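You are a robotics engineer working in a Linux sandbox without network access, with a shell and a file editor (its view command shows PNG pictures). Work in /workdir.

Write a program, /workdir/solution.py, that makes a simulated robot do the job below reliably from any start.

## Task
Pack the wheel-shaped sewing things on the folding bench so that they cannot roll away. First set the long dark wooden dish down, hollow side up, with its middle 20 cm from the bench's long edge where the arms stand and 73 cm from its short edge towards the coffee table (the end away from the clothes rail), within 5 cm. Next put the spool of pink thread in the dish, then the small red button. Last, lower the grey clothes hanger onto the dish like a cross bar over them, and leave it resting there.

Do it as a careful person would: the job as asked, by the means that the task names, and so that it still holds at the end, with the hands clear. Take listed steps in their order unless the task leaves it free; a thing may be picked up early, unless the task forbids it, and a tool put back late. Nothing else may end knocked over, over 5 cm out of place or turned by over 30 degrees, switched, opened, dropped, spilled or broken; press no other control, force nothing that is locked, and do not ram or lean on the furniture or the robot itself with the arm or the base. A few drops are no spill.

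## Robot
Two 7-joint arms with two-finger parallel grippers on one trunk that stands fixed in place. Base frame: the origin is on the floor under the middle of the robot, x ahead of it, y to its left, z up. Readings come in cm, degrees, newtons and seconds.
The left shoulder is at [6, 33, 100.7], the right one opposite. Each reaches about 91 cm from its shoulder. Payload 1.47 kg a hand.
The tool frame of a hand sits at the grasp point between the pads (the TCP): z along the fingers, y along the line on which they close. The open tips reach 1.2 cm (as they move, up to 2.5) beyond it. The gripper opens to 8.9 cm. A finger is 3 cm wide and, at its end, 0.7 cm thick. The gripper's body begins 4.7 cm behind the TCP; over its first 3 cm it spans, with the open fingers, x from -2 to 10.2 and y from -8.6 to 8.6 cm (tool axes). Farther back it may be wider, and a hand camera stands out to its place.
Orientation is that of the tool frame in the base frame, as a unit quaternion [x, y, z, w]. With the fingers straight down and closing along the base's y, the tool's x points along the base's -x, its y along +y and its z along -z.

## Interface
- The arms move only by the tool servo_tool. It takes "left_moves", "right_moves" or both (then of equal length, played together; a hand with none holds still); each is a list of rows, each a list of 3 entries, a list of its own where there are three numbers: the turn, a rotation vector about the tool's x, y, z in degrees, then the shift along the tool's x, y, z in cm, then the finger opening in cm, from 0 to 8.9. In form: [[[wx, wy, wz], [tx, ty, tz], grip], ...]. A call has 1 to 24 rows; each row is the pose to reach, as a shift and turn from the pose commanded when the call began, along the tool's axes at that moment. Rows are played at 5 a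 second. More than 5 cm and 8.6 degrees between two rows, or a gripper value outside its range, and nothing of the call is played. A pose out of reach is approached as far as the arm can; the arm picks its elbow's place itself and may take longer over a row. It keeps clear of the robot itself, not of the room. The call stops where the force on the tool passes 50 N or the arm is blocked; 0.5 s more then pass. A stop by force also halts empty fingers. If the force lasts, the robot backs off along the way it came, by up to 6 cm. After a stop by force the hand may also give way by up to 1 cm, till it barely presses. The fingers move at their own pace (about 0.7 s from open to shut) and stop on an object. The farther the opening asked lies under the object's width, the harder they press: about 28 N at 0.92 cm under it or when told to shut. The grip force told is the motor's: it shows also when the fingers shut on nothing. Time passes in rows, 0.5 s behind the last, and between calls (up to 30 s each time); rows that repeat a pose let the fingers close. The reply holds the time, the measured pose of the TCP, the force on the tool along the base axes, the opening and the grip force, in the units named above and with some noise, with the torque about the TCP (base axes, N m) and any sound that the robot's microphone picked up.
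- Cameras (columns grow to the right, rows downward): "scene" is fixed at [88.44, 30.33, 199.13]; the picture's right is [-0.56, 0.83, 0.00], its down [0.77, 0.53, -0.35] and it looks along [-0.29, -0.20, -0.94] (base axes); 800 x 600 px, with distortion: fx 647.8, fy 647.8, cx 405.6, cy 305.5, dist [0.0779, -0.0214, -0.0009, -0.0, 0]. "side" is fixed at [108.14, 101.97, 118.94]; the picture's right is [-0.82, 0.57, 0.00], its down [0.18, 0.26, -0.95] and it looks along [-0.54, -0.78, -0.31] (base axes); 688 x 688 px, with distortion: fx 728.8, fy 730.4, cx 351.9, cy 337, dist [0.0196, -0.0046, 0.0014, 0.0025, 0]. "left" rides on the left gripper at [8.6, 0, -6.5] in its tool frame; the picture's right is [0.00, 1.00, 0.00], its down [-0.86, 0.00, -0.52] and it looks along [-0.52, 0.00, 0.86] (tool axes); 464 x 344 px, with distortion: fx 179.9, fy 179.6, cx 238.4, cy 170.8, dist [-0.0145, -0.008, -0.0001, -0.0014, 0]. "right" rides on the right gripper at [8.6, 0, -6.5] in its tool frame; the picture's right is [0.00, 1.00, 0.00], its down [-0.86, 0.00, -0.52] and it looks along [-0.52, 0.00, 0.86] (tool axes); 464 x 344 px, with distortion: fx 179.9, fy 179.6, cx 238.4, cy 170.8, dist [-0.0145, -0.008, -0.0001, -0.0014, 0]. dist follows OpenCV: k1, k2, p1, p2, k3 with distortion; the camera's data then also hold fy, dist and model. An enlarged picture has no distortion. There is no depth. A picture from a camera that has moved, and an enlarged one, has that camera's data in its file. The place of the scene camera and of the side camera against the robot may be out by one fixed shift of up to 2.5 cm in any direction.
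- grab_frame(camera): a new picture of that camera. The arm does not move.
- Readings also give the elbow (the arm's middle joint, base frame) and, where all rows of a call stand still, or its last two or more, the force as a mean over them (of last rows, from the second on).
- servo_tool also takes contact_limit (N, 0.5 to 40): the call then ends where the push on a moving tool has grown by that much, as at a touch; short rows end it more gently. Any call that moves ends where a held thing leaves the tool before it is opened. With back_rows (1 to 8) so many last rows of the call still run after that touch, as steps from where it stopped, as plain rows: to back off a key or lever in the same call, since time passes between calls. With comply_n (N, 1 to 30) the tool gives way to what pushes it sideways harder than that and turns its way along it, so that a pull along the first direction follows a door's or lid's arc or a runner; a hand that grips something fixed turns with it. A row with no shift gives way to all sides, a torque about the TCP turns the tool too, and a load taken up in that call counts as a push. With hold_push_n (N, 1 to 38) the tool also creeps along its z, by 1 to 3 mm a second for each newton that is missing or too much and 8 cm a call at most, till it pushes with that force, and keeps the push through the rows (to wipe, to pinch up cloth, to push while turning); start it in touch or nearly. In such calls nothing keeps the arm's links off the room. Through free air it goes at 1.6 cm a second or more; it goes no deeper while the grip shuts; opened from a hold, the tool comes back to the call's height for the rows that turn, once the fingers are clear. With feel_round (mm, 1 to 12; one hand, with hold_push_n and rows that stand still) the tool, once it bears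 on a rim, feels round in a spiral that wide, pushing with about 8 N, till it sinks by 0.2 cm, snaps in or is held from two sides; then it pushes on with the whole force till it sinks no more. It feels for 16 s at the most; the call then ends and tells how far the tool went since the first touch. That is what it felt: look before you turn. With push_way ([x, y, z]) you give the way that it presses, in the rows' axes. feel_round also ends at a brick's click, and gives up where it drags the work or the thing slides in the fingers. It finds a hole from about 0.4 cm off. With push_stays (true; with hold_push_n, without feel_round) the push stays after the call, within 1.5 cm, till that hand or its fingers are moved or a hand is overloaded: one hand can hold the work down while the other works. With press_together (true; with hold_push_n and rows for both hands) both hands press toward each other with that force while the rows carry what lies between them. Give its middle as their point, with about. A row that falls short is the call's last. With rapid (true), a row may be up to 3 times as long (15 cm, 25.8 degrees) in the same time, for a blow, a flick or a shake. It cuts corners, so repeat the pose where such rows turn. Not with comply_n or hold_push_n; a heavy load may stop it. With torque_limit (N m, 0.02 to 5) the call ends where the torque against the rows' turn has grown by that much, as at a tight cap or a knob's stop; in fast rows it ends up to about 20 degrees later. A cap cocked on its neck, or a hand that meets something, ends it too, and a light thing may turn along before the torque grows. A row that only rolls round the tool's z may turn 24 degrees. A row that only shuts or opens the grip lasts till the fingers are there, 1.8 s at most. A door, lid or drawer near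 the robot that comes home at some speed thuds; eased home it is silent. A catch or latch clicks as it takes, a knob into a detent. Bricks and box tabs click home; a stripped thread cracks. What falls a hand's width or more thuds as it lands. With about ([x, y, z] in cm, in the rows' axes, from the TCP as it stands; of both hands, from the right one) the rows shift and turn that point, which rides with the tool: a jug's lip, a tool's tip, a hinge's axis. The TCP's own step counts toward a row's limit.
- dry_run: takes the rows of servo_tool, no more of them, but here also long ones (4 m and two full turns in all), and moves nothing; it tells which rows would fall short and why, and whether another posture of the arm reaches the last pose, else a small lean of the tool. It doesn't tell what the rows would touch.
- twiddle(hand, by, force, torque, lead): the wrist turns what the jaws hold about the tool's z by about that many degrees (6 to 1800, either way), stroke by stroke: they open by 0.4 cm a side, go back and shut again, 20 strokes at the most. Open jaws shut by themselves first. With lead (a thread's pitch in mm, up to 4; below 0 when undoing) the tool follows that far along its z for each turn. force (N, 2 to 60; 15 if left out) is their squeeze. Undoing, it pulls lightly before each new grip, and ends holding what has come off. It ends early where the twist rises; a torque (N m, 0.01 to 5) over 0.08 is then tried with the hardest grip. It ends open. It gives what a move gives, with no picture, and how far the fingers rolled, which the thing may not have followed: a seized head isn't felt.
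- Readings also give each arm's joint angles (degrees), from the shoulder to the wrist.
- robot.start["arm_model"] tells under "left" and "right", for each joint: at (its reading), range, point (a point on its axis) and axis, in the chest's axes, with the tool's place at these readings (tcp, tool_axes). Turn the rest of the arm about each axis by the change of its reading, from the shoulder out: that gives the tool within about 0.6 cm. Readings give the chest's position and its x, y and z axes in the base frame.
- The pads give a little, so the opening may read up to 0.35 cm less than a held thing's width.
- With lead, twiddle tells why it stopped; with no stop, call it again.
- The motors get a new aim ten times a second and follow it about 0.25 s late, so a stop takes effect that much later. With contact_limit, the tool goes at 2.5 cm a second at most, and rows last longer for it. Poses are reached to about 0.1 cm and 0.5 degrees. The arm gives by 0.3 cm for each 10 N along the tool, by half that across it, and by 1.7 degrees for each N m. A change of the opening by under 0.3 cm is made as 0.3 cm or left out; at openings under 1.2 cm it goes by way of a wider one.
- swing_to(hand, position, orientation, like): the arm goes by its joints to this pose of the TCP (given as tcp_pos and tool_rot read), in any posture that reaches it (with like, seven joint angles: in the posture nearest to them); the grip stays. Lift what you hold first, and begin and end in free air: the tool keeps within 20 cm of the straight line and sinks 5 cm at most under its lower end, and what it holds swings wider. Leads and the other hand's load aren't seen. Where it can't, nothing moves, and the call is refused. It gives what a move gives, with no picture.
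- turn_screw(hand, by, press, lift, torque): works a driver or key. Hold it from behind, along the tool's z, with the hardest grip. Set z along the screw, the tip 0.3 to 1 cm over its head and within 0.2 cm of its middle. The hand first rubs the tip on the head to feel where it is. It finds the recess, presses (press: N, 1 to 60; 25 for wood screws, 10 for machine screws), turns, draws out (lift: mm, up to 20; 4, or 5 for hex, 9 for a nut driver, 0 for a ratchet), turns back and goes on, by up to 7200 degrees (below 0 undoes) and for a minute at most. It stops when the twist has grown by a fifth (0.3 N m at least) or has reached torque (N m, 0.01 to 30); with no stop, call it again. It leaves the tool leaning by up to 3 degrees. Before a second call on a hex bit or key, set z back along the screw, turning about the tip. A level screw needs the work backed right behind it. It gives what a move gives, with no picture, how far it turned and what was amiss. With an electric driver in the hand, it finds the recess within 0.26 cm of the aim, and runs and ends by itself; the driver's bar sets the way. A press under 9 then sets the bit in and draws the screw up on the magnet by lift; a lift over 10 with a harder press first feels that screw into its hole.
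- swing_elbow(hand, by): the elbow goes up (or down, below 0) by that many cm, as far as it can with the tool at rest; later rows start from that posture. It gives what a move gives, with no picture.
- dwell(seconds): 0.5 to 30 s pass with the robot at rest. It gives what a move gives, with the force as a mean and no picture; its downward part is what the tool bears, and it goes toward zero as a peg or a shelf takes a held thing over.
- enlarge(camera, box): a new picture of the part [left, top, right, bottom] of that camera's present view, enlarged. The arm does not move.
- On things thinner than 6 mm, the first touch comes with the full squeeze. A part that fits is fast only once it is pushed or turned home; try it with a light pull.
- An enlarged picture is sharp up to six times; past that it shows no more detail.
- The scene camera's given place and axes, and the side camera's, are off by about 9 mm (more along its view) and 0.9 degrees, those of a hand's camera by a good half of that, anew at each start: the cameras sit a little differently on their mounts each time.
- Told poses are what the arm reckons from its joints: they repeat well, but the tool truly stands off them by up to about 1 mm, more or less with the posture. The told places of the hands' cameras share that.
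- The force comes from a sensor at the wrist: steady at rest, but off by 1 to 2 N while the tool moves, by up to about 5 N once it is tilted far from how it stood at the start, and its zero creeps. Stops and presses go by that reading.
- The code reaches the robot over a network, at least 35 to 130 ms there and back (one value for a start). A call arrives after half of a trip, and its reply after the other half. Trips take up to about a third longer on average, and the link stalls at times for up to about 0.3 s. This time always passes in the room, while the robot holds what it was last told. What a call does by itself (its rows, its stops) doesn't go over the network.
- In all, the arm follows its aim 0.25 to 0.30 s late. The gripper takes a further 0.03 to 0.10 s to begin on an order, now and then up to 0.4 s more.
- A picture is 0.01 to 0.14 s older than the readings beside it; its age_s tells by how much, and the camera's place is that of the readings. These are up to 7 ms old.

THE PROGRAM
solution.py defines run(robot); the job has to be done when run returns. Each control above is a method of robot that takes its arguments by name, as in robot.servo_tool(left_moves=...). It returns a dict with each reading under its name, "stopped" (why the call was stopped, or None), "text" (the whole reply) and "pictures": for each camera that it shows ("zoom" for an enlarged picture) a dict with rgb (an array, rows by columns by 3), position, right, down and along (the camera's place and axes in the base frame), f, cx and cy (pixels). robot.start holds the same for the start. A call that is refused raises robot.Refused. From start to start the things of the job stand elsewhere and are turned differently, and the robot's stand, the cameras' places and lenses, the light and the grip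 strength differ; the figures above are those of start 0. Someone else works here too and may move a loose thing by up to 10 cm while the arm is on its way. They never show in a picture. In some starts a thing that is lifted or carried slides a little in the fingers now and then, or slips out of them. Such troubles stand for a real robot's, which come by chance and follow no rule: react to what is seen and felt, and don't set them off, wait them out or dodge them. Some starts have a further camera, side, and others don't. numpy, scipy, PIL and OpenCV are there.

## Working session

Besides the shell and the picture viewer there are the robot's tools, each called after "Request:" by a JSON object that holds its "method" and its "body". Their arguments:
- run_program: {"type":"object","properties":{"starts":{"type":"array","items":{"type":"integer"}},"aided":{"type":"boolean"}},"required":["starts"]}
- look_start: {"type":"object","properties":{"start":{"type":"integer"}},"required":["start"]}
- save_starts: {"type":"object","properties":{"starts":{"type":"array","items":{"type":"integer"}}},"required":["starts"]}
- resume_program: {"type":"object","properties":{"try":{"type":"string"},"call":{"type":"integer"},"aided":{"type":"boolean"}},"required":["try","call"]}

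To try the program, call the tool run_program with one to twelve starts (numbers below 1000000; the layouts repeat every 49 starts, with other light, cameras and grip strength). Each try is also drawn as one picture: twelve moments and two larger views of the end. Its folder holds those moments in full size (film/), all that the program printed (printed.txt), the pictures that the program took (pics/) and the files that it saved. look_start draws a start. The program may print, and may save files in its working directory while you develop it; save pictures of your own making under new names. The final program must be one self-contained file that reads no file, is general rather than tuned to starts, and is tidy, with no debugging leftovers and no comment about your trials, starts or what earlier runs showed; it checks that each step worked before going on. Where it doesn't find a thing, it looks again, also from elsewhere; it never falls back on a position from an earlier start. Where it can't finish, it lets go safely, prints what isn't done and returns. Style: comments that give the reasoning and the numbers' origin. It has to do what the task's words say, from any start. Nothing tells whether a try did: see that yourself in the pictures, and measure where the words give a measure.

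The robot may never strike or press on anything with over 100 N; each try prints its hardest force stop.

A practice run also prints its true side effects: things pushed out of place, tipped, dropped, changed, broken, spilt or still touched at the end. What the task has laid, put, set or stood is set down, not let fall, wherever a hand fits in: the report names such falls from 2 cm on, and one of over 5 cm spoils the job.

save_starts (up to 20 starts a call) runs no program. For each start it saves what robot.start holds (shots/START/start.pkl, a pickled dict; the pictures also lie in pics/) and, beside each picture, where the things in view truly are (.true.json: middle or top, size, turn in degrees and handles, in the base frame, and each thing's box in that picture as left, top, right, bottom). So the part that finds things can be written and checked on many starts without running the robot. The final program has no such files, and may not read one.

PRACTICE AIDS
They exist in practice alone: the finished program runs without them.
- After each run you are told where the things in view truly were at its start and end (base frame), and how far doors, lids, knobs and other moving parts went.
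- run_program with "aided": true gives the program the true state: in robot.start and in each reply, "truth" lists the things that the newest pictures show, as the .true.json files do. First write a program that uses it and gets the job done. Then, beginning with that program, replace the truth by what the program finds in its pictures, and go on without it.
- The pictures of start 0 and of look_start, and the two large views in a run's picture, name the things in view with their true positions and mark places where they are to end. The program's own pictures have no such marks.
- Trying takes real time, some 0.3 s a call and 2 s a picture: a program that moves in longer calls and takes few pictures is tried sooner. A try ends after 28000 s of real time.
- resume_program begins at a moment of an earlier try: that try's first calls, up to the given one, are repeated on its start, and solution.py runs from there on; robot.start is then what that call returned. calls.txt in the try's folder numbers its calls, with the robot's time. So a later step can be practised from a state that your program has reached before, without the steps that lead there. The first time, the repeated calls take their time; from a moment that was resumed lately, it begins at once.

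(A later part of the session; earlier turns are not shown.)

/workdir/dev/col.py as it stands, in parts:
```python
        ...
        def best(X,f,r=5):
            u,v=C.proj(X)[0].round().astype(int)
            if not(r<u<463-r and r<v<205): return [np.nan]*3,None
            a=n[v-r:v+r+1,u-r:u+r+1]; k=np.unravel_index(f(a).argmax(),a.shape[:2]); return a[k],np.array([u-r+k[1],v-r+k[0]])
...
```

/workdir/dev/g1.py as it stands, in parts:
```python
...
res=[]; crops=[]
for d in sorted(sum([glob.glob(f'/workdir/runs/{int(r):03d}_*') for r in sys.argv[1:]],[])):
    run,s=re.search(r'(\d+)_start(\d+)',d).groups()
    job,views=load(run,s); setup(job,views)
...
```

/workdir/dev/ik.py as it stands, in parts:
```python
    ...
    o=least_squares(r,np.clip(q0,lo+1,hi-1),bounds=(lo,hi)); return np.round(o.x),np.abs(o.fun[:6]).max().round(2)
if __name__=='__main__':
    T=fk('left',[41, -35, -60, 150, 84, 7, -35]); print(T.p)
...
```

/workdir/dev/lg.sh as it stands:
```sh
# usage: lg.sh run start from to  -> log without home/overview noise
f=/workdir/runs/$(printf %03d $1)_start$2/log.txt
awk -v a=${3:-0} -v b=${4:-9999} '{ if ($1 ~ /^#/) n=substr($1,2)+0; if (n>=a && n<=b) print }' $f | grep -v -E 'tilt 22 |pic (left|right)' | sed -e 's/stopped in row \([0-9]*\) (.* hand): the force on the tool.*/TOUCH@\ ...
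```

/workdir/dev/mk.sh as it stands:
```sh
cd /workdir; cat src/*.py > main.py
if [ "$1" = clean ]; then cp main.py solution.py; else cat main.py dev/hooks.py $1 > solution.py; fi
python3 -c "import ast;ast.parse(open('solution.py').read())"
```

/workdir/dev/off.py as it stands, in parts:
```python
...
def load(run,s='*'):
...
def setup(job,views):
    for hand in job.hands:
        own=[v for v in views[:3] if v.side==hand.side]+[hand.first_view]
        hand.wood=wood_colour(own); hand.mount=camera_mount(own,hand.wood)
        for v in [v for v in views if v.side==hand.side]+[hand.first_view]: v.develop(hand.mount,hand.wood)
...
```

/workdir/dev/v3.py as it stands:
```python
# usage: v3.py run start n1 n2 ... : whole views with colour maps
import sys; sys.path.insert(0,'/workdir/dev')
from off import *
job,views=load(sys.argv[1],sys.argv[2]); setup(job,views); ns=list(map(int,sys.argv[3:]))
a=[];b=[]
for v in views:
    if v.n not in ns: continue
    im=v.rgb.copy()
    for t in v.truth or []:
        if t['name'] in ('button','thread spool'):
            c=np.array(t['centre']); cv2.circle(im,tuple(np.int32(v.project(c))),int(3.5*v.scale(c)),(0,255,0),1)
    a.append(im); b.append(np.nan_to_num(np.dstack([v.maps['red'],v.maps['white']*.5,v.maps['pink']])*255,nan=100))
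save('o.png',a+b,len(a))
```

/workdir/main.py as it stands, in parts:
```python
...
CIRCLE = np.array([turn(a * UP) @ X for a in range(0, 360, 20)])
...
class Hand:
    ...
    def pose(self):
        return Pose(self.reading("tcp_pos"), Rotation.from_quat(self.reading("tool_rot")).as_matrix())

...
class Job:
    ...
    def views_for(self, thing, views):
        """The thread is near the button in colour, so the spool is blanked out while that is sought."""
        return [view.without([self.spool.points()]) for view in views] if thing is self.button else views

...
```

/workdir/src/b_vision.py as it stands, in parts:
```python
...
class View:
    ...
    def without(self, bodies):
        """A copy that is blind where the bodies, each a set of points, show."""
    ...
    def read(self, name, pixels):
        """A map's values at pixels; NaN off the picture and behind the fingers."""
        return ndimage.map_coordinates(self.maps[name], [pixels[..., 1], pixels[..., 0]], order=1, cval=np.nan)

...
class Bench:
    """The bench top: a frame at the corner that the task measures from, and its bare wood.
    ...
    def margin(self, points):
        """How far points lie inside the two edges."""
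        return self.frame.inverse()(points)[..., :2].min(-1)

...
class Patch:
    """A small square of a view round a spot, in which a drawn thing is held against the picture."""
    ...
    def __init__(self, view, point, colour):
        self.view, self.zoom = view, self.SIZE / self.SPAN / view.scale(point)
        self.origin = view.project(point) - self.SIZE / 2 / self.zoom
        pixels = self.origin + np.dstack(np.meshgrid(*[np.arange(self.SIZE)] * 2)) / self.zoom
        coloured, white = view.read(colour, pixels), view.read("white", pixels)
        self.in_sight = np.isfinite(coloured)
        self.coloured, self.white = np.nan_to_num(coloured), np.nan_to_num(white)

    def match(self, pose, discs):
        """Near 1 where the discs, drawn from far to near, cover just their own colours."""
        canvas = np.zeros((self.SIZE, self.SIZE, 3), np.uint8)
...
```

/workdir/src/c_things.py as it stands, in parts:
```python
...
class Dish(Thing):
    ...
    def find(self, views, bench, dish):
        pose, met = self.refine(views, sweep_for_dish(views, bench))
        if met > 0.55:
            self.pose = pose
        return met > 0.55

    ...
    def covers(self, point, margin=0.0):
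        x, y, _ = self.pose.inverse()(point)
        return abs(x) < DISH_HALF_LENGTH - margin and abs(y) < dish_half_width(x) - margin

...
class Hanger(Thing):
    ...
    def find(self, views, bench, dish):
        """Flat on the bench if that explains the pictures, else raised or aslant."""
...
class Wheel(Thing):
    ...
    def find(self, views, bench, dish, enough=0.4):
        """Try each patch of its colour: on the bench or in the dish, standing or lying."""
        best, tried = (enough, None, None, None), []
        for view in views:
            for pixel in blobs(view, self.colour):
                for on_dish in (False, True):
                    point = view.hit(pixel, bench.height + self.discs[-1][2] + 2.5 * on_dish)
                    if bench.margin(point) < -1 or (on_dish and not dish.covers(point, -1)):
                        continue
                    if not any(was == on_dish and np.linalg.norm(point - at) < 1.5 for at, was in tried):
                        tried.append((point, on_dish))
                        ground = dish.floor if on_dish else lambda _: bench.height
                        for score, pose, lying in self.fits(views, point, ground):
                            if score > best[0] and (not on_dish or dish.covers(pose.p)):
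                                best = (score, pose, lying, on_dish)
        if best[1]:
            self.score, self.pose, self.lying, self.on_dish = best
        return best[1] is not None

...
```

View /workdir/pics/o.png

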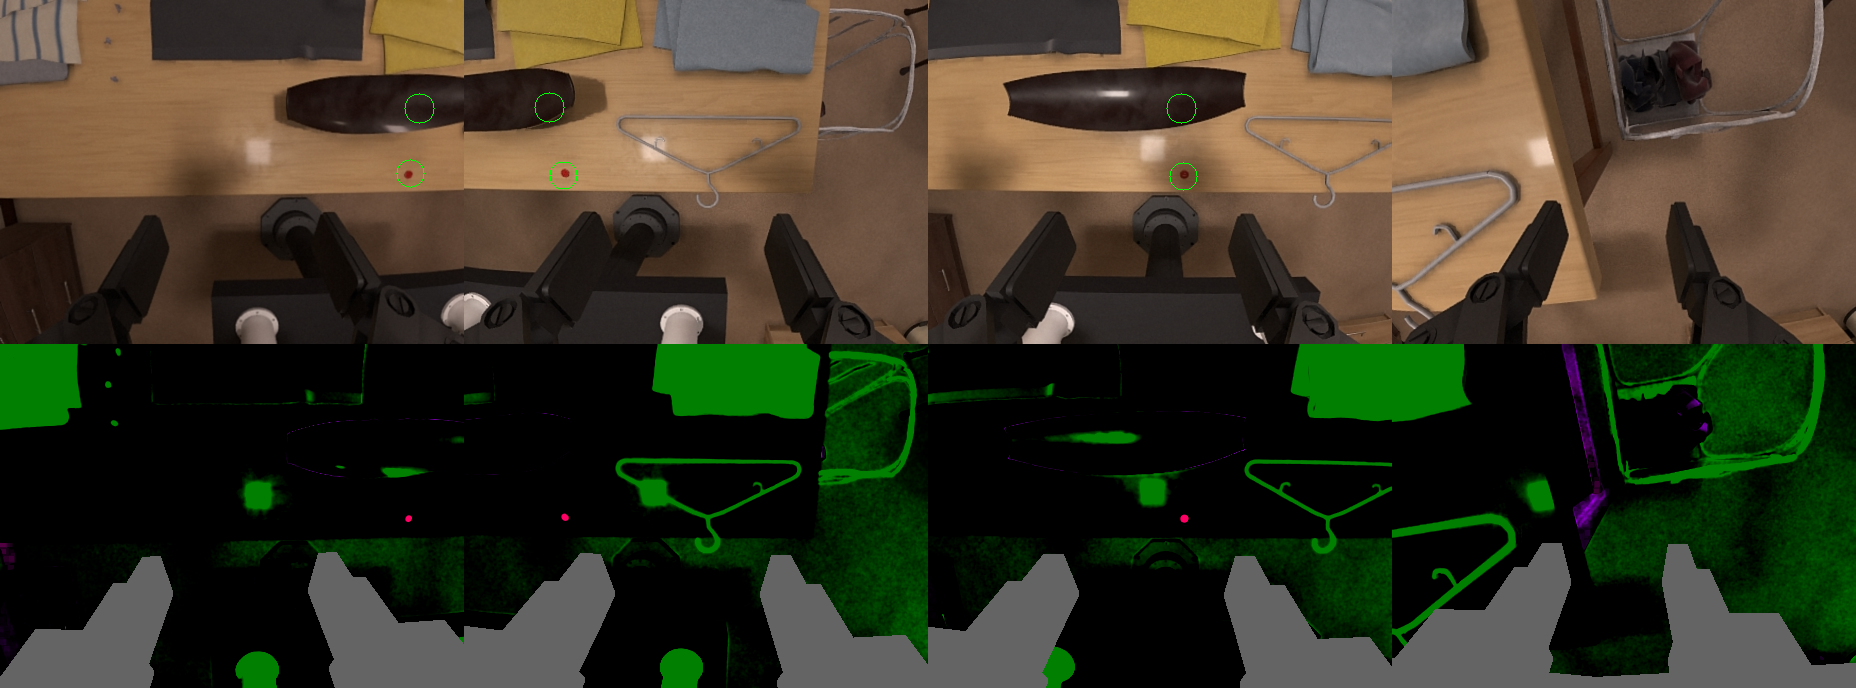

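```bash
cd /workdir && cat > dev/f1.py <<'E'
# true and false scores of the wheels over stored overview sets
import sys; sys.path.insert(0,'/workdir/dev')
from off import *
import re,json
from multiprocessing import Pool
def groups(d):
    cur=[]
    for l in open(d+'/log.txt'):
        m=re.match(r'\s+#(\d+) pic',l)
        if m: cur.append(int(m.group(1)))
        elif l.startswith('FOUND') or l.startswith('Stopped'):
            if cur: yield cur
            cur=[]
        elif re.match(r'\s+#\d+ t[\d.]+ servo',l) and 'w8.8' not in l and 'w8.9' not in l or l.startswith('Looking'): cur=[]
def one(d):
    run,s=re.search(r'(\d+)_start(\d+)',d).groups()
    job,views=load(run,s); setup(job,views); V={v.n:v for v in views}
    job.bench=Bench(views[:3],76.05); out=[]; T={}
    for k,g in enumerate(groups(d)):
        vs=[V[n] for n in g]
        for v in vs: T.update({t['name']:t for t in v.truth or []})
        if k%2 and len(g)==3 and T['thread spool']['tilt']<45: continue
        if not job.dish.find(vs,job.bench,job.dish): out.append((d,g[0],'dish lost')); continue
        for w,name in ((job.spool,'thread spool'),(job.button,'button')):
            c=np.array(T[name]['centre']); ball=c+(3.2 if w is job.spool else 1.8)*np.r_[CIRCLE,CIRCLE[:,[0,2,1]],CIRCLE[:,[2,0,1]]]
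            use=job.views_for(w,vs) if job.spool.pose else vs
            def sc(vv):
                if not w.find(vv,job.bench,job.dish,0.01): return 0,0,None
                return round(float(w.score),2),round(float(max(Patch(v,w.pose.p,w.colour).match(w.pose,w.discs) for v in vv)),2),np.round(w.pose.p,1).tolist()
            f=sc([v.without([ball]) for v in use]); t=sc(use)
            err=t[2] and round(float(np.linalg.norm(np.array(t[2])-c)),1)
            out.append((run,s,g[0],len(g),w.name,t[:2],err,f))
    return out
if __name__=='__main__':
    ds=sorted(sum([glob.glob(f'/workdir/runs/{int(r):03d}_*') for r in sys.argv[1:]],[]))
    R=[r for o in Pool(2).map(one,ds,1) for r in o]
    print([r for r in R if len(r)==3]); R=[r for r in R if len(r)>3]
    for n in ('spool','button'):
        S=[r for r in R if r[4]==n]; print(n,len(S))
        print(' weakest true / wrong'); [print('  ',r) for r in sorted(S,key=lambda r:r[5][1] if r[6] is not None and r[6]<1.5 else -1)[:22]]
        print(' strongest false'); [print('  ',r) for r in sorted(S,key=lambda r:-r[7][1])[:8]]
E
python3 - <<'E'
p='/workdir/src/b_vision.py'; s=open(p).read()
s=s.replace('''        self.coloured, self.white = np.nan_to_num(coloured), np.nan_to_num(white)
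''','''        self.coloured, self.white = np.nan_to_num(coloured), np.nan_to_num(white)
        # Glare, carpet and cloth are white too; only what stands out from the square counts.
        self.white = np.maximum(self.white - self.white.sum() / max(self.in_sight.sum(), 1), 0)
''')
open(p,'w').write(s)
p='/workdir/src/c_things.py'; s=open(p).read()
s=s.replace("if score > best[0] and (not on_dish or dish.covers(pose.p)):","if score > best[0] and (dish.covers(pose.p) if on_dish else bench.margin(pose.p) > -1):")
open(p,'w').write(s)
E
sh dev/mk.sh; time python3 dev/f1.py 13 14
```

```text
[]
spool 102
 weakest true / wrong
   ('014', '15', 88, 3, 'spool', (0.15, 0.13), 61.5, (0.15, 0.13, [67.8, -65.8, 78.2]))
   ('014', '15', 100, 3, 'spool', (0.17, 0.15), 61.5, (0.17, 0.15, [67.8, -65.8, 78.2]))
   ('014', '15', 112, 3, 'spool', (0.18, 0.13), 62.4, (0.18, 0.13, [67.7, -66.7, 78.2]))
   ('014', '15', 124, 3, 'spool', (0.17, 0.15), 61.5, (0.17, 0.15, [67.4, -65.8, 78.2]))
   ('014', '15', 136, 5, 'spool', (0.17, 0.14), 61.7, (0.17, 0.14, [67.5, -66.0, 78.2]))
   ('014', '15', 154, 7, 'spool', (0.62, 0.31), 8.1, (0.62, 0.32, [67.9, -12.3, 78.2]))
   ('014', '15', 178, 3, 'spool', (0.15, 0.14), 61.4, (0.15, 0.14, [67.8, -65.7, 78.2]))
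   ('014', '15', 190, 3, 'spool', (0.15, 0.14), 61.5, (0.15, 0.14, [67.7, -65.8, 78.2]))
   ('014', '15', 202, 9, 'spool', (0.51, 0.28), 15.3, (0.51, 0.28, [52.0, -5.7, 77.4]))
   ('013', '24', 126, 3, 'spool', (1.3, 0.48), 0.6, (0.41, 0.32, [78.7, -1.0, 80.5]))
   ('014', '16', 121, 3, 'spool', (1.57, 0.51), 0.3, (0.89, 0.34, [62.1, 3.3, 78.2]))
   ('014', '17', 123, 3, 'spool', (1.65, 0.54), 0.2, (0, 0, None))
   ('014', '9', 129, 3, 'spool', (1.54, 0.54), 0.2, (0, 0, None))
   ('014', '10', 123, 3, 'spool', (1.66, 0.55), 0.1, (0.43, 0.29, [74.4, -1.3, 78.2]))
   ('014', '13', 209, 3, 'spool', (1.53, 0.58), 0.4, (0.42, 0.33, [75.1, 4.2, 80.0]))
   ('013', '18', 184, 3, 'spool', (1.64, 0.59), 0.4, (0.53, 0.28, [67.3, 2.5, 80.0]))
   ('013', '8', 121, 3, 'spool', (1.59, 0.59), 0.4, (0.89, 0.56, [67.2, 2.2, 80.1]))
   ('014', '20', 183, 5, 'spool', (2.55, 0.6), 0.4, (0, 0, None))
   ('014', '19', 72, 3, 'spool', (1.84, 0.62), 0.2, (0.29, 0.27, [75.5, -60.1, 78.2]))
   ('013', '18', 3, 3, 'spool', (1.81, 0.63), 0.2, (0, 0, None))
   ('014', '19', 36, 3, 'spool', (1.84, 0.63), 0.2, (0.23, 0.22, [75.3, -60.1, 78.2]))
   ('013', '2', 122, 3, 'spool', (1.75, 0.64), 0.2, (0, 0, None))
 strongest false
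   ('013', '1', 81, 3, 'spool', (1.98, 0.7), 0.1, (0.81, 0.61, [59.6, 5.2, 78.2]))
   ('013', '1', 124, 3, 'spool', (1.74, 0.65), 0.1, (0.94, 0.58, [59.4, 4.6, 78.2]))
   ('013', '8', 121, 3, 'spool', (1.59, 0.59), 0.4, (0.89, 0.56, [67.2, 2.2, 80.1]))
   ('014', '20', 123, 5, 'spool', (2.99, 0.71), 0.6, (0.73, 0.53, [59.9, 2.2, 78.2]))
   ('014', '20', 95, 5, 'spool', (3.09, 0.7), 0.4, (0.68, 0.51, [59.8, 2.3, 78.2]))
   ('014', '12', 168, 3, 'spool', (1.57, 0.66), 0.4, (0.81, 0.48, [72.5, 1.8, 80.0]))
   ('014', '16', 121, 3, 'spool', (1.57, 0.51), 0.3, (0.89, 0.34, [62.1, 3.3, 78.2]))
   ('014', '13', 209, 3, 'spool', (1.53, 0.58), 0.4, (0.42, 0.33, [75.1, 4.2, 80.0]))
button 102
 weakest true / wrong
   ('014', '15', 202, 9, 'button', (0.07, 0.06), 1.1, (0, 0, None))
   ('014', '16', 81, 3, 'button', (0.82, 0.42), 0.3, (0, 0, None))
   ('014', '16', 3, 3, 'button', (0.85, 0.44), 0.3, (0.12, 0.12, [67.3, -66.0, 76.2]))
   ('014', '16', 35, 3, 'button', (0.89, 0.46), 0.2, (0.11, 0.11, [67.7, -65.8, 76.2]))
   ('014', '22', 35, 3, 'button', (0.91, 0.47), 0.6, (0, 0, None))
   ('013', '18', 72, 3, 'button', (0.87, 0.48), 0.4, (0, 0, None))
   ('013', '18', 112, 3, 'button', (0.87, 0.48), 0.4, (0, 0, None))
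   ('014', '10', 123, 3, 'button', (0.71, 0.48), 0.1, (0, 0, None))
   ('014', '22', 3, 3, 'button', (0.92, 0.48), 0.5, (0, 0, None))
   ('013', '18', 136, 3, 'button', (0.9, 0.49), 0.5, (0, 0, None))
   ('014', '19', 36, 3, 'button', (0.93, 0.49), 0.4, (0, 0, None))
   ('013', '2', 74, 3, 'button', (1.47, 0.5), 0.1, (0, 0, None))
   ('014', '13', 71, 3, 'button', (1.41, 0.5), 0.3, (0, 0, None))
   ('014', '9', 3, 3, 'button', (1.44, 0.5), 0.4, (0.19, 0.19, [46.4, 96.7, 76.2]))
   ('013', '18', 3, 3, 'button', (0.6, 0.51), 0.7, (0, 0, None))
   ('013', '18', 27, 3, 'button', (0.91, 0.51), 0.4, (0, 0, None))
   ('013', '8', 73, 3, 'button', (1.48, 0.51), 0.5, (0, 0, None))
   ('014', '14', 190, 3, 'button', (0.96, 0.51), 0.4, (0, 0, None))
   ('014', '17', 35, 3, 'button', (1.43, 0.51), 0.4, (0, 0, None))
   ('014', '19', 72, 3, 'button', (0.95, 0.51), 0.3, (0, 0, None))
   ('013', '2', 3, 3, 'button', (1.52, 0.52), 0.1, (0, 0, None))
   ('013', '2', 40, 3, 'button', (1.49, 0.52), 0.1, (0, 0, None))
 strongest false
   ('013', '1', 124, 3, 'button', (1.29, 0.77), 0.2, (0.31, 0.31, [62.6, 7.0, 76.2]))
   ('013', '26', 114, 3, 'button', (1.5, 0.54), 0.2, (0.25, 0.25, [68.7, 5.9, 76.2]))
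   ('013', '1', 3, 3, 'button', (1.04, 0.54), 0.3, (0.25, 0.24, [66.4, 57.7, 76.2]))
   ('013', '26', 162, 3, 'button', (1.46, 0.76), 0.2, (0.24, 0.24, [68.8, 5.0, 76.2]))
   ('013', '1', 81, 3, 'button', (1.06, 0.56), 0.1, (0.24, 0.2, [62.7, 0.9, 81.4]))
   ('014', '17', 3, 3, 'button', (1.41, 0.52), 0.3, (0.2, 0.19, [51.5, 97.8, 76.2]))
   ('014', '9', 3, 3, 'button', (1.44, 0.5), 0.4, (0.19, 0.19, [46.4, 96.7, 76.2]))
   ('013', '26', 3, 3, 'button', (1.52, 0.55), 0.2, (0.14, 0.14, [72.2, -61.1, 76.2]))
real	1m55.006s
user	3m36.049s
sys	0m5.046s
```

```bash
cd /workdir && python3 dev/v3.py 14 15 160 163 166 169
```

```text
(no output)
```

View /workdir/pics/o.png

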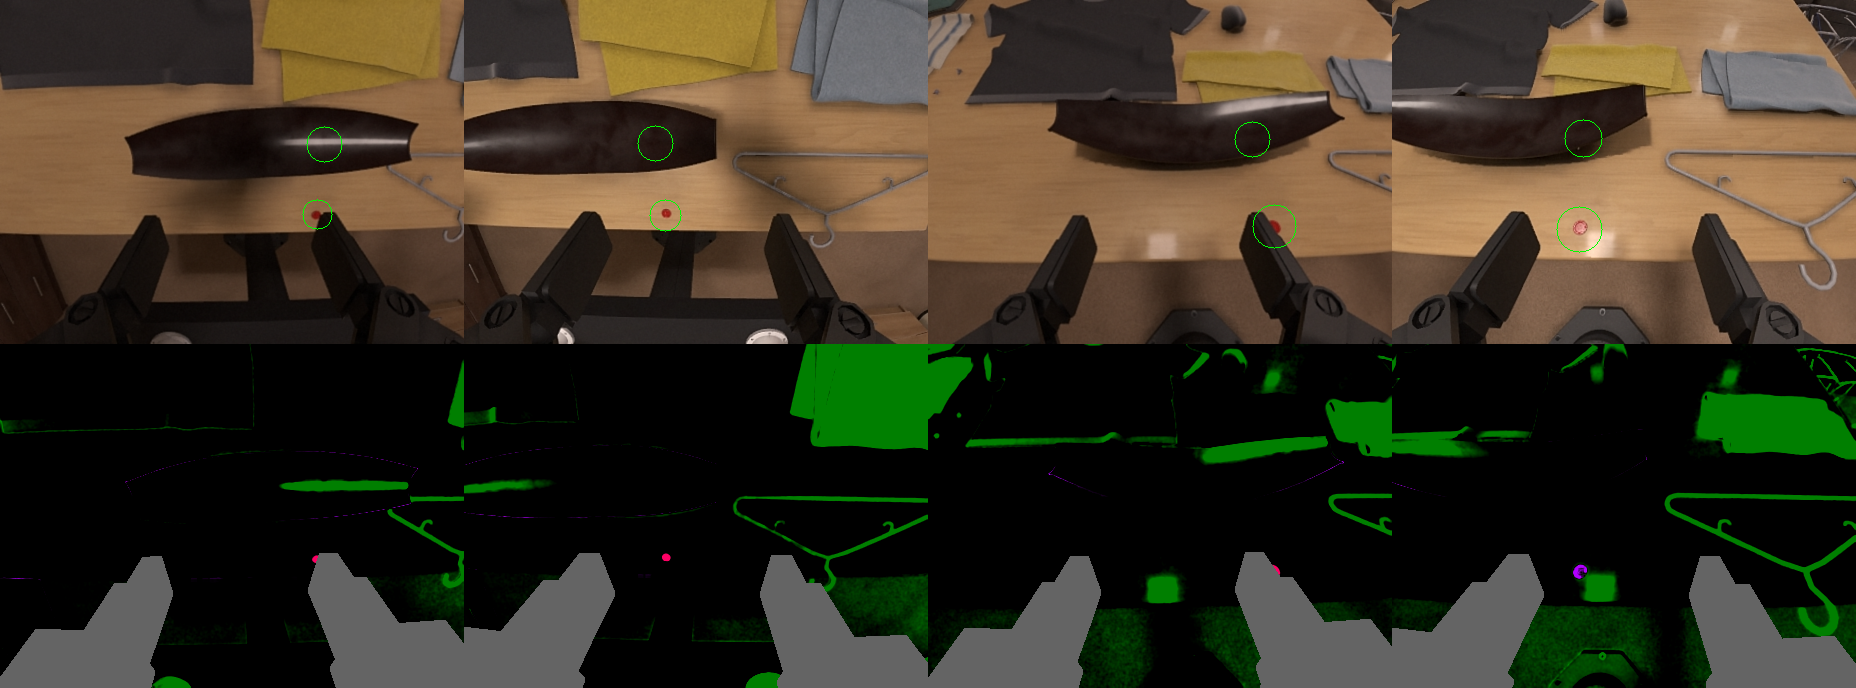

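```bash
cd /workdir && sh dev/lg.sh 14 13 15 175 | grep -v snap | grep -v -E '^  (hanger|spool)|FOUND' | cut -c1-190
```

```text
  dish [75.3, 37.68, 76.1] yaw 89.7 | err [0.3, -0.12] z 80.6 yaw -90.0 tilt 0
  button [74.4, 0.3, 76.3] yaw 0.0 sc 1.50 | err [0.1, 0.2] z 76.2 yaw 66.0 tilt 0
PLAN (0.6s) button right cost 49 from [74.48, 0.35, 78.86] yaw 30 tilt 15 to [66.08, 1.04, 78.86] yaw 30 tilt 15 on False
   #20 t41.1 swing right [71.77, -0.9, 96.07] yaw 30 tilt 15 F[-1.0, 0.1, 0.1] w8.88 q[24, 45, 2, 58, -1, 62, -4] 
   #21 t43.5 servo right [74.43, 0.33, 84.84] yaw 30 tilt 15 F[-0.4, 0.6, 0.2] w3.65 q[25, 58, 2, 53, -1, 54, -4] 
  CHECK button [74.36, 0.08, 76.3] yaw 0.0 sc 0.69 | err [0.06, -0.02] z 76.2 yaw 66.0 tilt 0
   #23 t45.1 servo right [74.54, 0.12, 84.92] yaw 30 tilt 15 F[-0.7, 0.4, -0.1] w3.65 q[24, 58, 2, 53, -1, 54, -4] 
   #24 t50.2 servo right [74.43, 0.1, 78.77] yaw 30 tilt 15 F[-0.6, 0.1, 0.1] w3.67 q[24, 62, 2, 56, -1, 47, -4] TOUCH@23
   #25 t51.6 servo right [74.44, 0.1, 78.77] yaw 30 tilt 15 F[-0.5, 0.0, -0.3] w3.67 q[24, 62, 2, 56, -1, 47, -4] 
      ~~ button [74.3, 0.1, 76.2] yaw 66.0 tilt 0 -> [74.4, 0.7, 76.4] yaw 62.0 tilt 12
   #26 t53.1 servo right [74.43, 0.19, 79.14] yaw 30 tilt 15 F[-0.6, 0.9, 3.1] w1.15 q[24, 62, 2, 56, -1, 47, -5] 
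      ~~ button [74.4, 0.7, 76.4] yaw 62.0 tilt 12 -> [74.4, 1.0, 76.2] yaw 65.0 tilt 0
   #27 t54.5 servo right [74.37, 0.12, 78.84] yaw 30 tilt 15 F[-0.6, 0.1, 0.3] w3.67 q[24, 62, 2, 56, -1, 47, -5] 
   #28 t56.7 servo right [74.43, 0.12, 84.81] yaw 30 tilt 15 F[-0.3, 0.3, -0.3] w3.67 q[24, 57, 3, 54, -1, 53, -4] 
   #29 t58.7 servo right [71.67, -1.22, 96.09] yaw 30 tilt 15 F[-0.2, 0.7, -0.2] w3.67 q[24, 44, 3, 59, -1, 62, -4] 
Looking again: the fingers did not close on the button.
   #30 t60.1 servo right [71.81, -1.17, 96.12] yaw 30 tilt 15 F[-0.6, 0.4, -0.4] w8.88 q[24, 44, 3, 59, -1, 62, -4] 
  dish [75.3, 37.69, 76.1] yaw 89.7 | err [0.3, -0.11] z 80.6 yaw -90.0 tilt 0
  button [74.48, 1.22, 76.3] yaw 0.0 sc 1.48 | err [0.08, 0.22] z 76.2 yaw 65.0 tilt 0
PLAN (0.5s) button left cost 53 from [74.56, 1.18, 78.86] yaw -30 tilt 15 to [66.08, 1.04, 78.86] yaw 30 tilt 15 on False
   #37 t72.9 swing left [72.76, 2.15, 96.1] yaw -30 tilt 15 F[-0.1, 0.0, -0.1] w8.88 q[24, 46, 1, 55, 1, 64, -6] 
   #38 t76.1 servo left [74.61, 1.07, 84.91] yaw -30 tilt 15 F[0.0, 0.0, 0.0] w3.73 q[24, 56, 1, 56, 1, 53, -6] 
  CHECK button [74.55, 0.99, 76.3] yaw 0.0 sc 0.73 | err [0.15, -0.01] z 76.2 yaw 65.0 tilt 0
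   #40 t77.7 servo left [74.58, 0.89, 84.85] yaw -30 tilt 15 F[0.1, 0.1, -0.2] w3.73 q[24, 57, 1, 56, 0, 53, -6] 
   #41 t82.9 servo left [74.6, 0.92, 78.77] yaw -30 tilt 15 F[-0.3, 0.1, 0.8] w3.73 q[24, 61, 1, 58, 0, 46, -6] TOUCH@23
   #42 t84.3 servo left [74.61, 0.92, 78.77] yaw -30 tilt 15 F[-0.1, -0.1, 0.1] w3.73 q[24, 61, 1, 58, 0, 46, -6] 
   #43 t86.3 servo left [74.6, 0.94, 78.86] yaw -30 tilt 15 F[0.3, -0.7, 2.3] w2.15 q[24, 61, 1, 57, 0, 47, -6] 
   #44 t87.7 servo left [74.62, 0.96, 79.59] yaw -30 tilt 15 F[0.1, 0.1, -0.3] w2.12 q[24, 61, 1, 57, 0, 47, -6] held [-0.95, -0.01, 2.53] tilt 2 
   #45 t89.6 servo left [71.57, 0.91, 79.82] yaw -9 tilt 15 F[-0.3, -0.4, 0.1] w1.0 q[31, 53, -6, 70, 1, 42, 18] held [0.04, 1.73, 3.78] tilt 0 stopped in row 7 (left hand): the held thing l
Looking again: the thing has left the fingers.
   #46 t91.6 servo left [71.62, 0.89, 84.82] yaw -9 tilt 15 F[0.0, -0.2, -0.3] w1.0 q[31, 49, -6, 69, 1, 48, 18] 
   #47 t93.6 servo left [71.55, 0.94, 96.08] yaw -9 tilt 15 F[0.0, 0.0, -0.4] w1.0 q[31, 45, -6, 58, 0, 63, 17] 
   #48 t95.2 servo left [71.58, 0.95, 96.1] yaw -9 tilt 15 F[0.2, -0.2, -0.2] w8.88 q[31, 45, -6, 58, 0, 63, 17] 
  dish [75.3, 37.68, 76.1] yaw 89.7 | err [0.3, -0.12] z 80.6 yaw -90.0 tilt 0
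  button [72.4, -0.78, 76.3] yaw 0.0 sc 1.49 | err [0.1, 0.22] z 76.2 yaw 112.0 tilt 0
PLAN (0.6s) button right cost 33 from [72.46, -0.75, 78.78] yaw 30 tilt 10 to [66.06, 1.03, 78.78] yaw 30 tilt 10 on False
   #55 t106.8 swing right [69.74, -2.22, 96.07] yaw 30 tilt 10 F[-0.3, 0.4, 0.1] w8.88 q[25, 43, 2, 58, -1, 68, -4] 
   #56 t110.0 servo right [72.41, -0.53, 84.8] yaw 30 tilt 10 F[-0.5, 0.1, -0.1] w3.73 q[25, 57, 2, 54, -1, 60, -4] 
  CHECK button [72.43, -1.0, 76.3] yaw 0.0 sc 0.69 | err [0.13, 0.0] z 76.2 yaw 112.0 tilt 0
   #58 t111.6 servo right [72.55, -0.99, 84.82] yaw 30 tilt 10 F[-0.5, 0.6, -0.5] w3.73 q[24, 56, 2, 54, -1, 59, -4] 
   #59 t116.7 servo right [72.45, -1.03, 78.69] yaw 30 tilt 10 F[-0.8, 0.3, 0.0] w3.73 q[24, 60, 2, 57, -1, 52, -4] TOUCH@23
   #60 t118.1 servo right [72.47, -1.03, 78.7] yaw 30 tilt 10 F[-0.6, 0.3, -0.4] w3.73 q[24, 60, 2, 57, -1, 52, -4] 
   #61 t119.9 servo right [72.46, -0.92, 78.8] yaw 30 tilt 10 F[-0.7, 0.3, 0.4] w2.15 q[24, 60, 2, 57, -1, 53, -4] 
   #62 t121.3 servo right [72.46, -0.97, 79.57] yaw 30 tilt 10 F[-0.6, 0.3, -0.1] w2.15 q[24, 60, 2, 57, -1, 53, -4] held [-0.6, -0.05, 2.5] tilt 0 
   #63 t123.3 servo right [66.05, 1.1, 79.55] yaw 30 tilt 10 F[-0.5, 0.1, 0.1] w2.15 q[28, 47, 2, 79, -2, 44, 0] held [-0.57, -0.07, 2.49] tilt 0 
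   #64 t124.8 servo right [66.05, 1.1, 79.55] yaw 30 tilt 10 F[-0.5, 0.1, 0.1] w2.15 q[28, 47, 2, 79, -2, 44, 0] held [-0.57, -0.07, 2.49] tilt 0 
   #65 t126.7 servo right [65.97, 1.06, 78.76] yaw 30 tilt 10 F[-0.2, 0.4, 0.5] w2.15 q[28, 48, 2, 79, -2, 43, 0] held [-0.57, -0.11, 2.5] tilt 0 TOUCH@7
   #66 t127.9 servo right [65.96, 1.05, 78.75] yaw 30 tilt 10 F[-0.1, 0.5, 0.0] w3.2 q[28, 48, 2, 79, -2, 43, 0] 
   #67 t130.2 servo right [66.02, 1.09, 84.79] yaw 30 tilt 10 F[-0.5, 0.5, -0.1] w3.2 q[28, 43, 2, 78, -2, 49, 0] 
   #68 t132.2 servo right [66.01, 1.09, 96.08] yaw 30 tilt 10 F[-0.6, 0.1, -0.2] w3.2 q[28, 38, 3, 67, -2, 65, 0] 
   #69 t133.6 servo right [66.02, 1.11, 96.08] yaw 30 tilt 10 F[-0.7, 0.0, -0.2] w8.88 q[28, 38, 3, 67, -2, 65, 0] 
  dish [75.31, 37.68, 76.1] yaw 89.7 | err [0.31, -0.12] z 80.6 yaw -90.0 tilt 0
  button [65.92, 1.28, 76.3] yaw 0.0 sc 1.41 | err [0.12, 0.18] z 76.2 yaw 112.0 tilt 0
PLAN (0.4s) dish left cost 12 from [69.71, 37.72, 79.9] yaw 90 tilt 60 to [71.65, 7.75, 79.9] yaw 90 tilt 60 on True
   #76 t145.3 swing left [69.33, 37.58, 99.59] yaw 0 tilt 25 F[-0.1, 0.2, 0.0] w8.88 q[-5, 14, 0, 103, 3, 38, -7] 
  CHECK dish [75.21, 38.2, 76.1] yaw 89.9 | err [0.21, 0.4] z 80.6 yaw -90.0 tilt 0
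   #78 t148.3 swing left [65.29, 38.2, 96.1] yaw 90 tilt 60 F[-0.1, 0.3, -0.3] w8.88 q[-13, 12, 3, 139, -17, -32, 99] 
   #79 t150.9 servo left [65.32, 38.27, 82.48] yaw 90 tilt 60 F[-0.4, 0.1, 0.0] w2.67 q[-8, 37, -1, 134, -11, -52, 92] 
  CHECK dish [75.27, 37.63, 76.1] yaw 89.6 | err [0.27, -0.17] z 80.6 yaw -90.0 tilt 0
   #83 t157.9 servo left [65.31, 38.17, 82.35] yaw 90 tilt 60 F[-0.3, 0.2, -0.2] w2.67 q[-8, 37, -1, 134, -10, -52, 92] 
   #84 t162.0 servo left [69.52, 38.23, 79.88] yaw 90 tilt 60 F[-0.2, 0.2, -0.2] w2.67 q[-8, 45, 0, 124, -10, -49, 92] 
      ~~ wooden dish [75.0, 37.8, 80.6] yaw -90.0 tilt 0 -> [75.4, 37.8, 80.9] yaw -89.0 tilt 4
   #85 t163.4 servo left [69.65, 38.17, 80.16] yaw 90 tilt 61 F[-0.5, -1.0, 2.7] w0.93 q[-8, 46, 0, 123, -9, -50, 92] 
   #86 t165.8 servo left [69.62, 38.26, 83.38] yaw 90 tilt 72 F[0.2, -0.2, -3.3] w0.93 q[-9, 48, 1, 123, -9, -63, 91] held [-0.26, 3.06, 5.19] tilt 1 
   #87 t170.6 servo left [71.67, 7.8, 83.69] yaw 90 tilt 73 F[-0.2, -0.1, -0.3] w0.0 q[27, 58, 10, 98, 40, -58, 66] held [2.22, -0.44, 7.06] tilt 3 stopped in row 19 (left hand): the held th
Looking again: the thing has left the fingers.
      ~~ wooden dish [78.3, 10.0, 81.2] yaw -75.0 tilt 3 -> [77.9, 9.9, 80.6] yaw -74.0 tilt 0
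   #88 t172.6 servo left [66.91, 7.76, 85.2] yaw 90 tilt 73 F[-0.2, 0.1, -0.4] w0.0 q[27, 52, 13, 110, 41, -63, 68] 
   #89 t174.6 servo left [66.88, 7.78, 96.06] yaw 90 tilt 73 F[-0.3, 0.1, -0.5] w0.0 q[27, 35, 14, 113, 50, -55, 58] 
   #90 t176.2 servo left [66.86, 7.76, 96.08] yaw 90 tilt 73 F[-0.4, 0.1, -0.5] w8.88 q[27, 35, 14, 113, 51, -55, 58] 
  dish [77.93, 10.22, 76.1] yaw 105.7 | err [0.03, 0.32] z 80.6 yaw -74.0 tilt 0
  button [65.97, 1.35, 76.3] yaw 0.0 sc 1.29 | err [0.17, 0.25] z 76.2 yaw 112.0 tilt 0
PLAN (2.5s) button right cost 8 from [65.97, 1.35, 78.55] yaw 30 tilt 0 to [64.0, -9.0, 78.55] yaw 90 tilt 0 on False
   #97 t190.7 swing right [63.39, 0.0, 96.11] yaw 30 tilt 0 F[-0.1, 0.2, 0.2] w8.88 q[29, 42, 1, 57, -1, 81, 0] 
   #98 t193.1 servo right [66.05, 1.24, 84.6] yaw 30 tilt 0 F[-0.1, 0.1, 0.3] w3.73 q[29, 54, 1, 57, -1, 70, 0] 
  CHECK button [65.96, 1.08, 76.3] yaw 0.0 sc 0.71 | err [0.16, -0.02] z 76.2 yaw 112.0 tilt 0
   #100 t194.6 servo right [65.96, 1.03, 84.5] yaw 30 tilt 0 F[-0.5, 0.1, 0.0] w3.73 q[29, 53, 1, 58, -1, 69, 0] 
   #101 t199.7 servo right [65.93, 1.12, 78.47] yaw 30 tilt 0 F[-0.2, -0.2, 0.3] w3.73 q[29, 57, 1, 61, -1, 62, 0] TOUCH@23
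   #102 t201.2 servo right [65.93, 1.13, 78.48] yaw 30 tilt 0 F[0.0, 0.0, -0.2] w3.73 q[29, 57, 1, 61, -1, 62, 0] 
   #103 t202.6 servo right [65.95, 1.12, 78.56] yaw 30 tilt 0 F[0.3, 0.1, 2.1] w2.15 q[29, 57, 1, 62, -1, 62, 0] 
   #104 t204.2 servo right [65.9, 1.12, 80.01] yaw 30 tilt 0 F[-0.7, 0.4, -0.2] w2.15 q[29, 55, 1, 61, -1, 63, 0] held [-0.2, -0.07, 2.41] tilt 0 
   #105 t208.7 servo right [63.98, -8.91, 81.57] yaw 90 tilt 0 F[-0.6, 0.4, -0.8] w2.15 q[13, 41, 12, 85, -9, 55, -62] held [-0.1, -0.07, 2.37] tilt 0 
   #106 t210.1 servo right [63.99, -9.02, 81.64] yaw 90 tilt 0 F[-0.1, 0.7, -0.1] w2.15 q[13, 40, 12, 85, -9, 55, -62] held [-0.09, -0.08, 2.44] tilt 0 
   #107 t214.1 servo right [63.95, -8.96, 78.54] yaw 90 tilt 1 F[-0.7, 0.5, 0.3] w2.15 q[13, 43, 12, 86, -10, 52, -62] held [-0.07, -0.04, 2.34] tilt 0 TOUCH@17
   #108 t215.4 servo right [63.95, -8.96, 78.53] yaw 90 tilt 1 F[-0.9, 0.3, 0.0] w3.15 q[13, 43, 12, 86, -10, 52, -62] 
   #109 t217.6 servo right [63.92, -8.97, 84.54] yaw 90 tilt 1 F[0.2, 0.5, -0.1] w3.15 q[12, 38, 13, 84, -9, 58, -63] 
   #110 t219.6 servo right [63.87, -9.0, 96.13] yaw 90 tilt 1 F[-0.4, 0.4, 0.0] w3.15 q[12, 33, 14, 74, -7, 74, -64] 
   #111 t221.2 servo right [63.88, -9.01, 96.13] yaw 90 tilt 1 F[-0.4, 0.4, -0.3] w8.85 q[12, 33, 14, 74, -7, 74, -64] 
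  dish [77.93, 10.18, 76.1] yaw 105.7 | err [0.03, 0.28] z 80.6 yaw -74.0 tilt 0
  button [63.87, -8.65, 76.3] yaw 0.0 sc 1.56 | err [-0.03, 0.35] z 76.2 yaw 172.0 tilt 0
PLAN (0.4s) dish right cost 8 from [72.54, 8.67, 79.9] yaw 106 tilt 60 to [71.65, 7.75, 79.9] yaw 90 tilt 60 on True
   #118 t231.1 swing right [68.58, 8.18, 99.44] yaw 0 tilt 25 F[0.1, 0.0, -0.7] w8.85 q[38, 44, -1, 56, -16, 61, 43] 
  CHECK dish [77.87, 10.27, 76.1] yaw 105.7 | err [-0.03, 0.37] z 80.6 yaw -74.0 tilt 0
   #120 t236.2 swing right [68.37, 7.56, 96.09] yaw 106 tilt 60 F[-0.1, -0.1, -0.2] w8.85 q[44, 43, 4, 79, 91, -28, -167] 
   #121 t238.8 servo right [68.26, 7.54, 82.37] yaw 106 tilt 60 F[0.0, -0.1, -0.1] w2.65 q[41, 56, 7, 88, 53, -35, -128] 
  CHECK dish [77.93, 10.35, 76.1] yaw 105.9 | err [0.03, 0.45] z 80.6 yaw -74.0 tilt 0
   #125 t242.4 servo right [68.36, 7.59, 82.39] yaw 106 tilt 60 F[-1.0, -0.3, 0.2] w2.65 q[41, 56, 7, 88, 53, -35, -128] 
   #126 t246.4 servo right [72.43, 8.76, 79.94] yaw 106 tilt 60 F[-0.5, -0.4, 0.4] w2.65 q[44, 67, 1, 70, 62, -28, -135] 
      ~~ wooden dish [77.9, 9.9, 80.6] yaw -74.0 tilt 0 -> [78.3, 10.0, 80.9] yaw -73.0 tilt 4
   #127 t247.7 servo right [72.61, 8.77, 80.3] yaw 105 tilt 61 F[-0.7, -2.1, 2.9] w0.93 q[43, 67, 1, 70, 61, -29, -134] 
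   #128 t250.3 servo right [72.42, 8.81, 83.39] yaw 106 tilt 72 F[0.1, -0.4, -2.7] w0.88 q[39, 68, 7, 75, 41, -43, -120] held [-0.21, 2.99, 5.27] tilt 1 
   #129 t252.8 servo right [71.77, 7.69, 83.84] yaw 90 tilt 73 F[-0.8, -0.6, -2.5] w0.88 q[48, 82, 4, 40, 78, -49, -150] held [-0.25, 3.0, 5.29] tilt 1 
   #130 t254.8 servo right [71.8, 7.4, 83.75] yaw 90 tilt 66 F[-0.2, -0.4, -2.6] w0.88 q[46, 82, 11, 32, 89, -47, -168] held [-0.27, 3.06, 5.32] tilt 7 
   #131 t257.4 servo right [71.78, 7.46, 83.3] yaw 90 tilt 78 F[-0.5, -0.2, -3.1] w0.88 q[48, 85, 1, 41, 73, -51, -142] held [-0.32, 3.07, 5.3] tilt 5 
   #132 t259.7 servo right [72.58, 8.67, 83.84] yaw 105 tilt 73 F[-0.6, -0.6, -2.8] w0.88 q[41, 68, 2, 75, 40, -43, -116] held [-0.25, 3.03, 5.32] tilt 1 
   #133 t262.3 servo right [72.6, 8.83, 83.89] yaw 105 tilt 61 F[-0.5, -0.3, -2.5] w0.88 q[49, 62, -8, 73, 66, -24, -132] held [-0.22, 3.04, 5.24] tilt 12 
   #134 t265.4 servo right [72.68, 8.8, 80.38] yaw 105 tilt 61 F[-1.2, -0.9, 0.7] w0.88 q[46, 67, -5, 71, 60, -27, -127] held [-0.14, 3.29, 4.91] tilt 5 
      ~~ wooden dish [78.4, 10.2, 80.9] yaw -72.0 tilt 5 -> [78.1, 10.1, 80.6] yaw -72.0 tilt 0
   #135 t266.6 servo right [72.68, 8.83, 80.3] yaw 105 tilt 61 F[-0.4, -0.4, -0.1] w2.73 q[47, 67, -6, 71, 61, -26, -128] 
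   #136 t268.7 servo right [68.46, 7.59, 82.74] yaw 105 tilt 61 F[-0.5, -0.1, 0.2] w2.73 q[44, 56, 2, 88, 52, -34, -122] 
   #137 t270.9 servo right [68.44, 7.72, 96.1] yaw 105 tilt 61 F[-0.4, -0.5, 0.4] w2.73 q[52, 44, -7, 79, 95, -24, -164] 
Looking again: the right hand did not get there (fell short).
   #138 t272.3 servo right [68.44, 7.7, 96.08] yaw 105 tilt 61 F[-0.4, -0.1, 0.3] w8.88 q[52, 44, -7, 79, 95, -24, -164] 
  dish [78.16, 10.46, 76.1] yaw 107.9 | err [0.06, 0.36] z 80.6 yaw -72.0 tilt 0
  button [63.86, -8.6, 76.3] yaw 0.0 sc 1.54 | err [-0.04, 0.4] z 76.2 yaw 172.0 tilt 0
PLAN (0.4s) dish left cost 22 from [72.83, 8.74, 79.9] yaw -72 tilt 60 to [71.65, 7.75, 79.9] yaw -90 tilt 60 on True
   #145 t285.1 swing left [72.11, 10.44, 99.61] yaw -0 tilt 25 F[-0.3, 0.2, -0.2] w8.88 q[21, 28, 0, 83, -12, 46, 28] 
  CHECK dish [78.32, 10.04, 76.1] yaw 108.0 | err [0.22, -0.06] z 80.6 yaw -72.0 tilt 0
   #147 t290.5 swing left [68.9, 6.96, 96.12] yaw -72 tilt 60 F[-0.3, 0.1, -0.4] w8.88 q[39, 49, 6, 69, 103, -55, -165] 
   #148 t293.2 servo left [68.84, 7.02, 82.36] yaw -72 tilt 60 F[-0.3, 0.1, -0.1] w2.67 q[43, 61, -1, 75, 93, -48, -143] 
  CHECK dish [78.36, 9.91, 76.1] yaw 107.2 | err [0.26, -0.19] z 80.6 yaw -72.0 tilt 0
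   #152 t298.2 servo left [68.83, 6.9, 82.4] yaw -72 tilt 60 F[-0.4, 0.1, -0.4] w2.67 q[43, 61, -1, 75, 94, -49, -143] 
   #153 t302.2 servo left [72.98, 8.38, 79.88] yaw -72 tilt 60 F[-0.4, 0.3, -0.3] w2.67 q[39, 71, 1, 59, 96, -48, -152] 
      ~~ wooden dish [78.1, 10.1, 80.6] yaw -72.0 tilt 0 -> [78.5, 10.2, 80.9] yaw -72.0 tilt 4
   #154 t303.4 servo left [73.1, 8.42, 80.19] yaw -72 tilt 61 F[-0.9, 0.9, 2.5] w0.93 q[39, 71, 0, 59, 95, -48, -151] 
   #155 t306.1 servo left [73.02, 8.38, 83.31] yaw -72 tilt 72 F[-0.3, 0.0, -3.5] w0.93 q[44, 71, -7, 66, 84, -52, -134] held [-0.03, -3.1, 5.07] tilt 1 
   #156 t308.3 servo left [71.77, 7.79, 83.72] yaw -90 tilt 73 F[-0.3, 0.1, -3.3] w0.93 q[43, 58, -11, 100, 44, -50, -98] held [0.04, -3.12, 5.14] tilt 0 
   #157 t310.9 servo left [71.86, 7.87, 83.75] yaw -90 tilt 61 F[-0.5, 0.0, -3.2] w0.93 q[45, 51, -13, 102, 50, -33, -106] held [-0.04, -3.09, 5.08] tilt 12 
   #158 t313.9 servo left [71.77, 7.73, 80.28] yaw -90 tilt 61 F[-0.4, -0.9, -0.1] w0.93 q[44, 56, -12, 99, 49, -36, -103] held [-0.03, -3.37, 4.8] tilt 5 
      ~~ wooden dish [77.6, 7.8, 80.9] yaw -90.0 tilt 5 -> [77.2, 7.8, 80.6] yaw -90.0 tilt 0
   #159 t315.2 servo left [71.77, 7.76, 80.21] yaw -90 tilt 60 F[-0.3, 0.1, -0.3] w2.67 q[44, 56, -12, 99, 49, -35, -104] 
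   #160 t317.2 servo left [67.38, 7.78, 82.65] yaw -90 tilt 60 F[-0.4, 0.1, -0.4] w2.67 q[47, 47, -11, 111, 49, -39, -103] 
   #161 t319.4 servo left [67.46, 7.78, 96.11] yaw -90 tilt 61 F[-0.4, 0.2, -0.4] w2.67 q[59, 32, -24, 107, 78, -26, -134] 
   #162 t320.8 servo left [67.46, 7.79, 96.11] yaw -90 tilt 61 F[-0.3, 0.2, -0.4] w8.88 q[59, 32, -24, 107, 78, -26, -134] 
  dish [77.32, 8.18, 76.1] yaw 89.5 | err [0.12, 0.38] z 80.6 yaw -90.0 tilt 0
  button [63.89, -8.69, 76.3] yaw 0.0 sc 1.54 | err [-0.01, 0.31] z 76.2 yaw 172.0 tilt 0
PLAN (0.2s) spool left cost 9 from [60.44, -2.96, 79.63] yaw -30 tilt 15 to [76.71, 8.34, 81.78] yaw -16 tilt 15 on True
   #169 t333.0 swing left [60.54, -2.88, 96.12] yaw -30 tilt 15 F[0.0, 0.1, -0.1] w8.88 q[33, 25, 1, 89, -2, 51, 5] 
   #170 t336.2 servo left [60.36, -3.04, 85.58] yaw -30 tilt 15 F[-0.2, 0.0, 0.1] w4.65 q[33, 32, 1, 97, -2, 36, 6] 
  CHECK spool [60.96, -3.57, 78.25] yaw 0.0 sc 0.77 | err [0.16, 0.03] z 78.1 yaw 145.0 tilt 0
   #172 t337.9 servo left [60.35, -3.26, 85.69] yaw -30 tilt 15 F[-0.1, 0.0, -0.1] w4.65 q[33, 32, 1, 96, -2, 36, 6] 
   #173 t342.8 servo left [60.46, -3.21, 79.63] yaw -30 tilt 15 F[-0.2, -0.1, 0.1] w4.65 q[33, 38, 1, 97, -3, 30, 6] 
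   #174 t344.8 servo left [60.45, -3.2, 79.6] yaw -30 tilt 15 F[-0.3, 0.0, 0.1] w2.73 q[33, 38, 1, 97, -3, 30, 6] 
   #175 t346.5 servo left [60.46, -3.22, 80.6] yaw -30 tilt 15 F[-0.1, 0.0, -0.4] w2.73 q[33, 37, 1, 97, -3, 31, 6] held [0.14, 0.02, 1.49] tilt 0 
```

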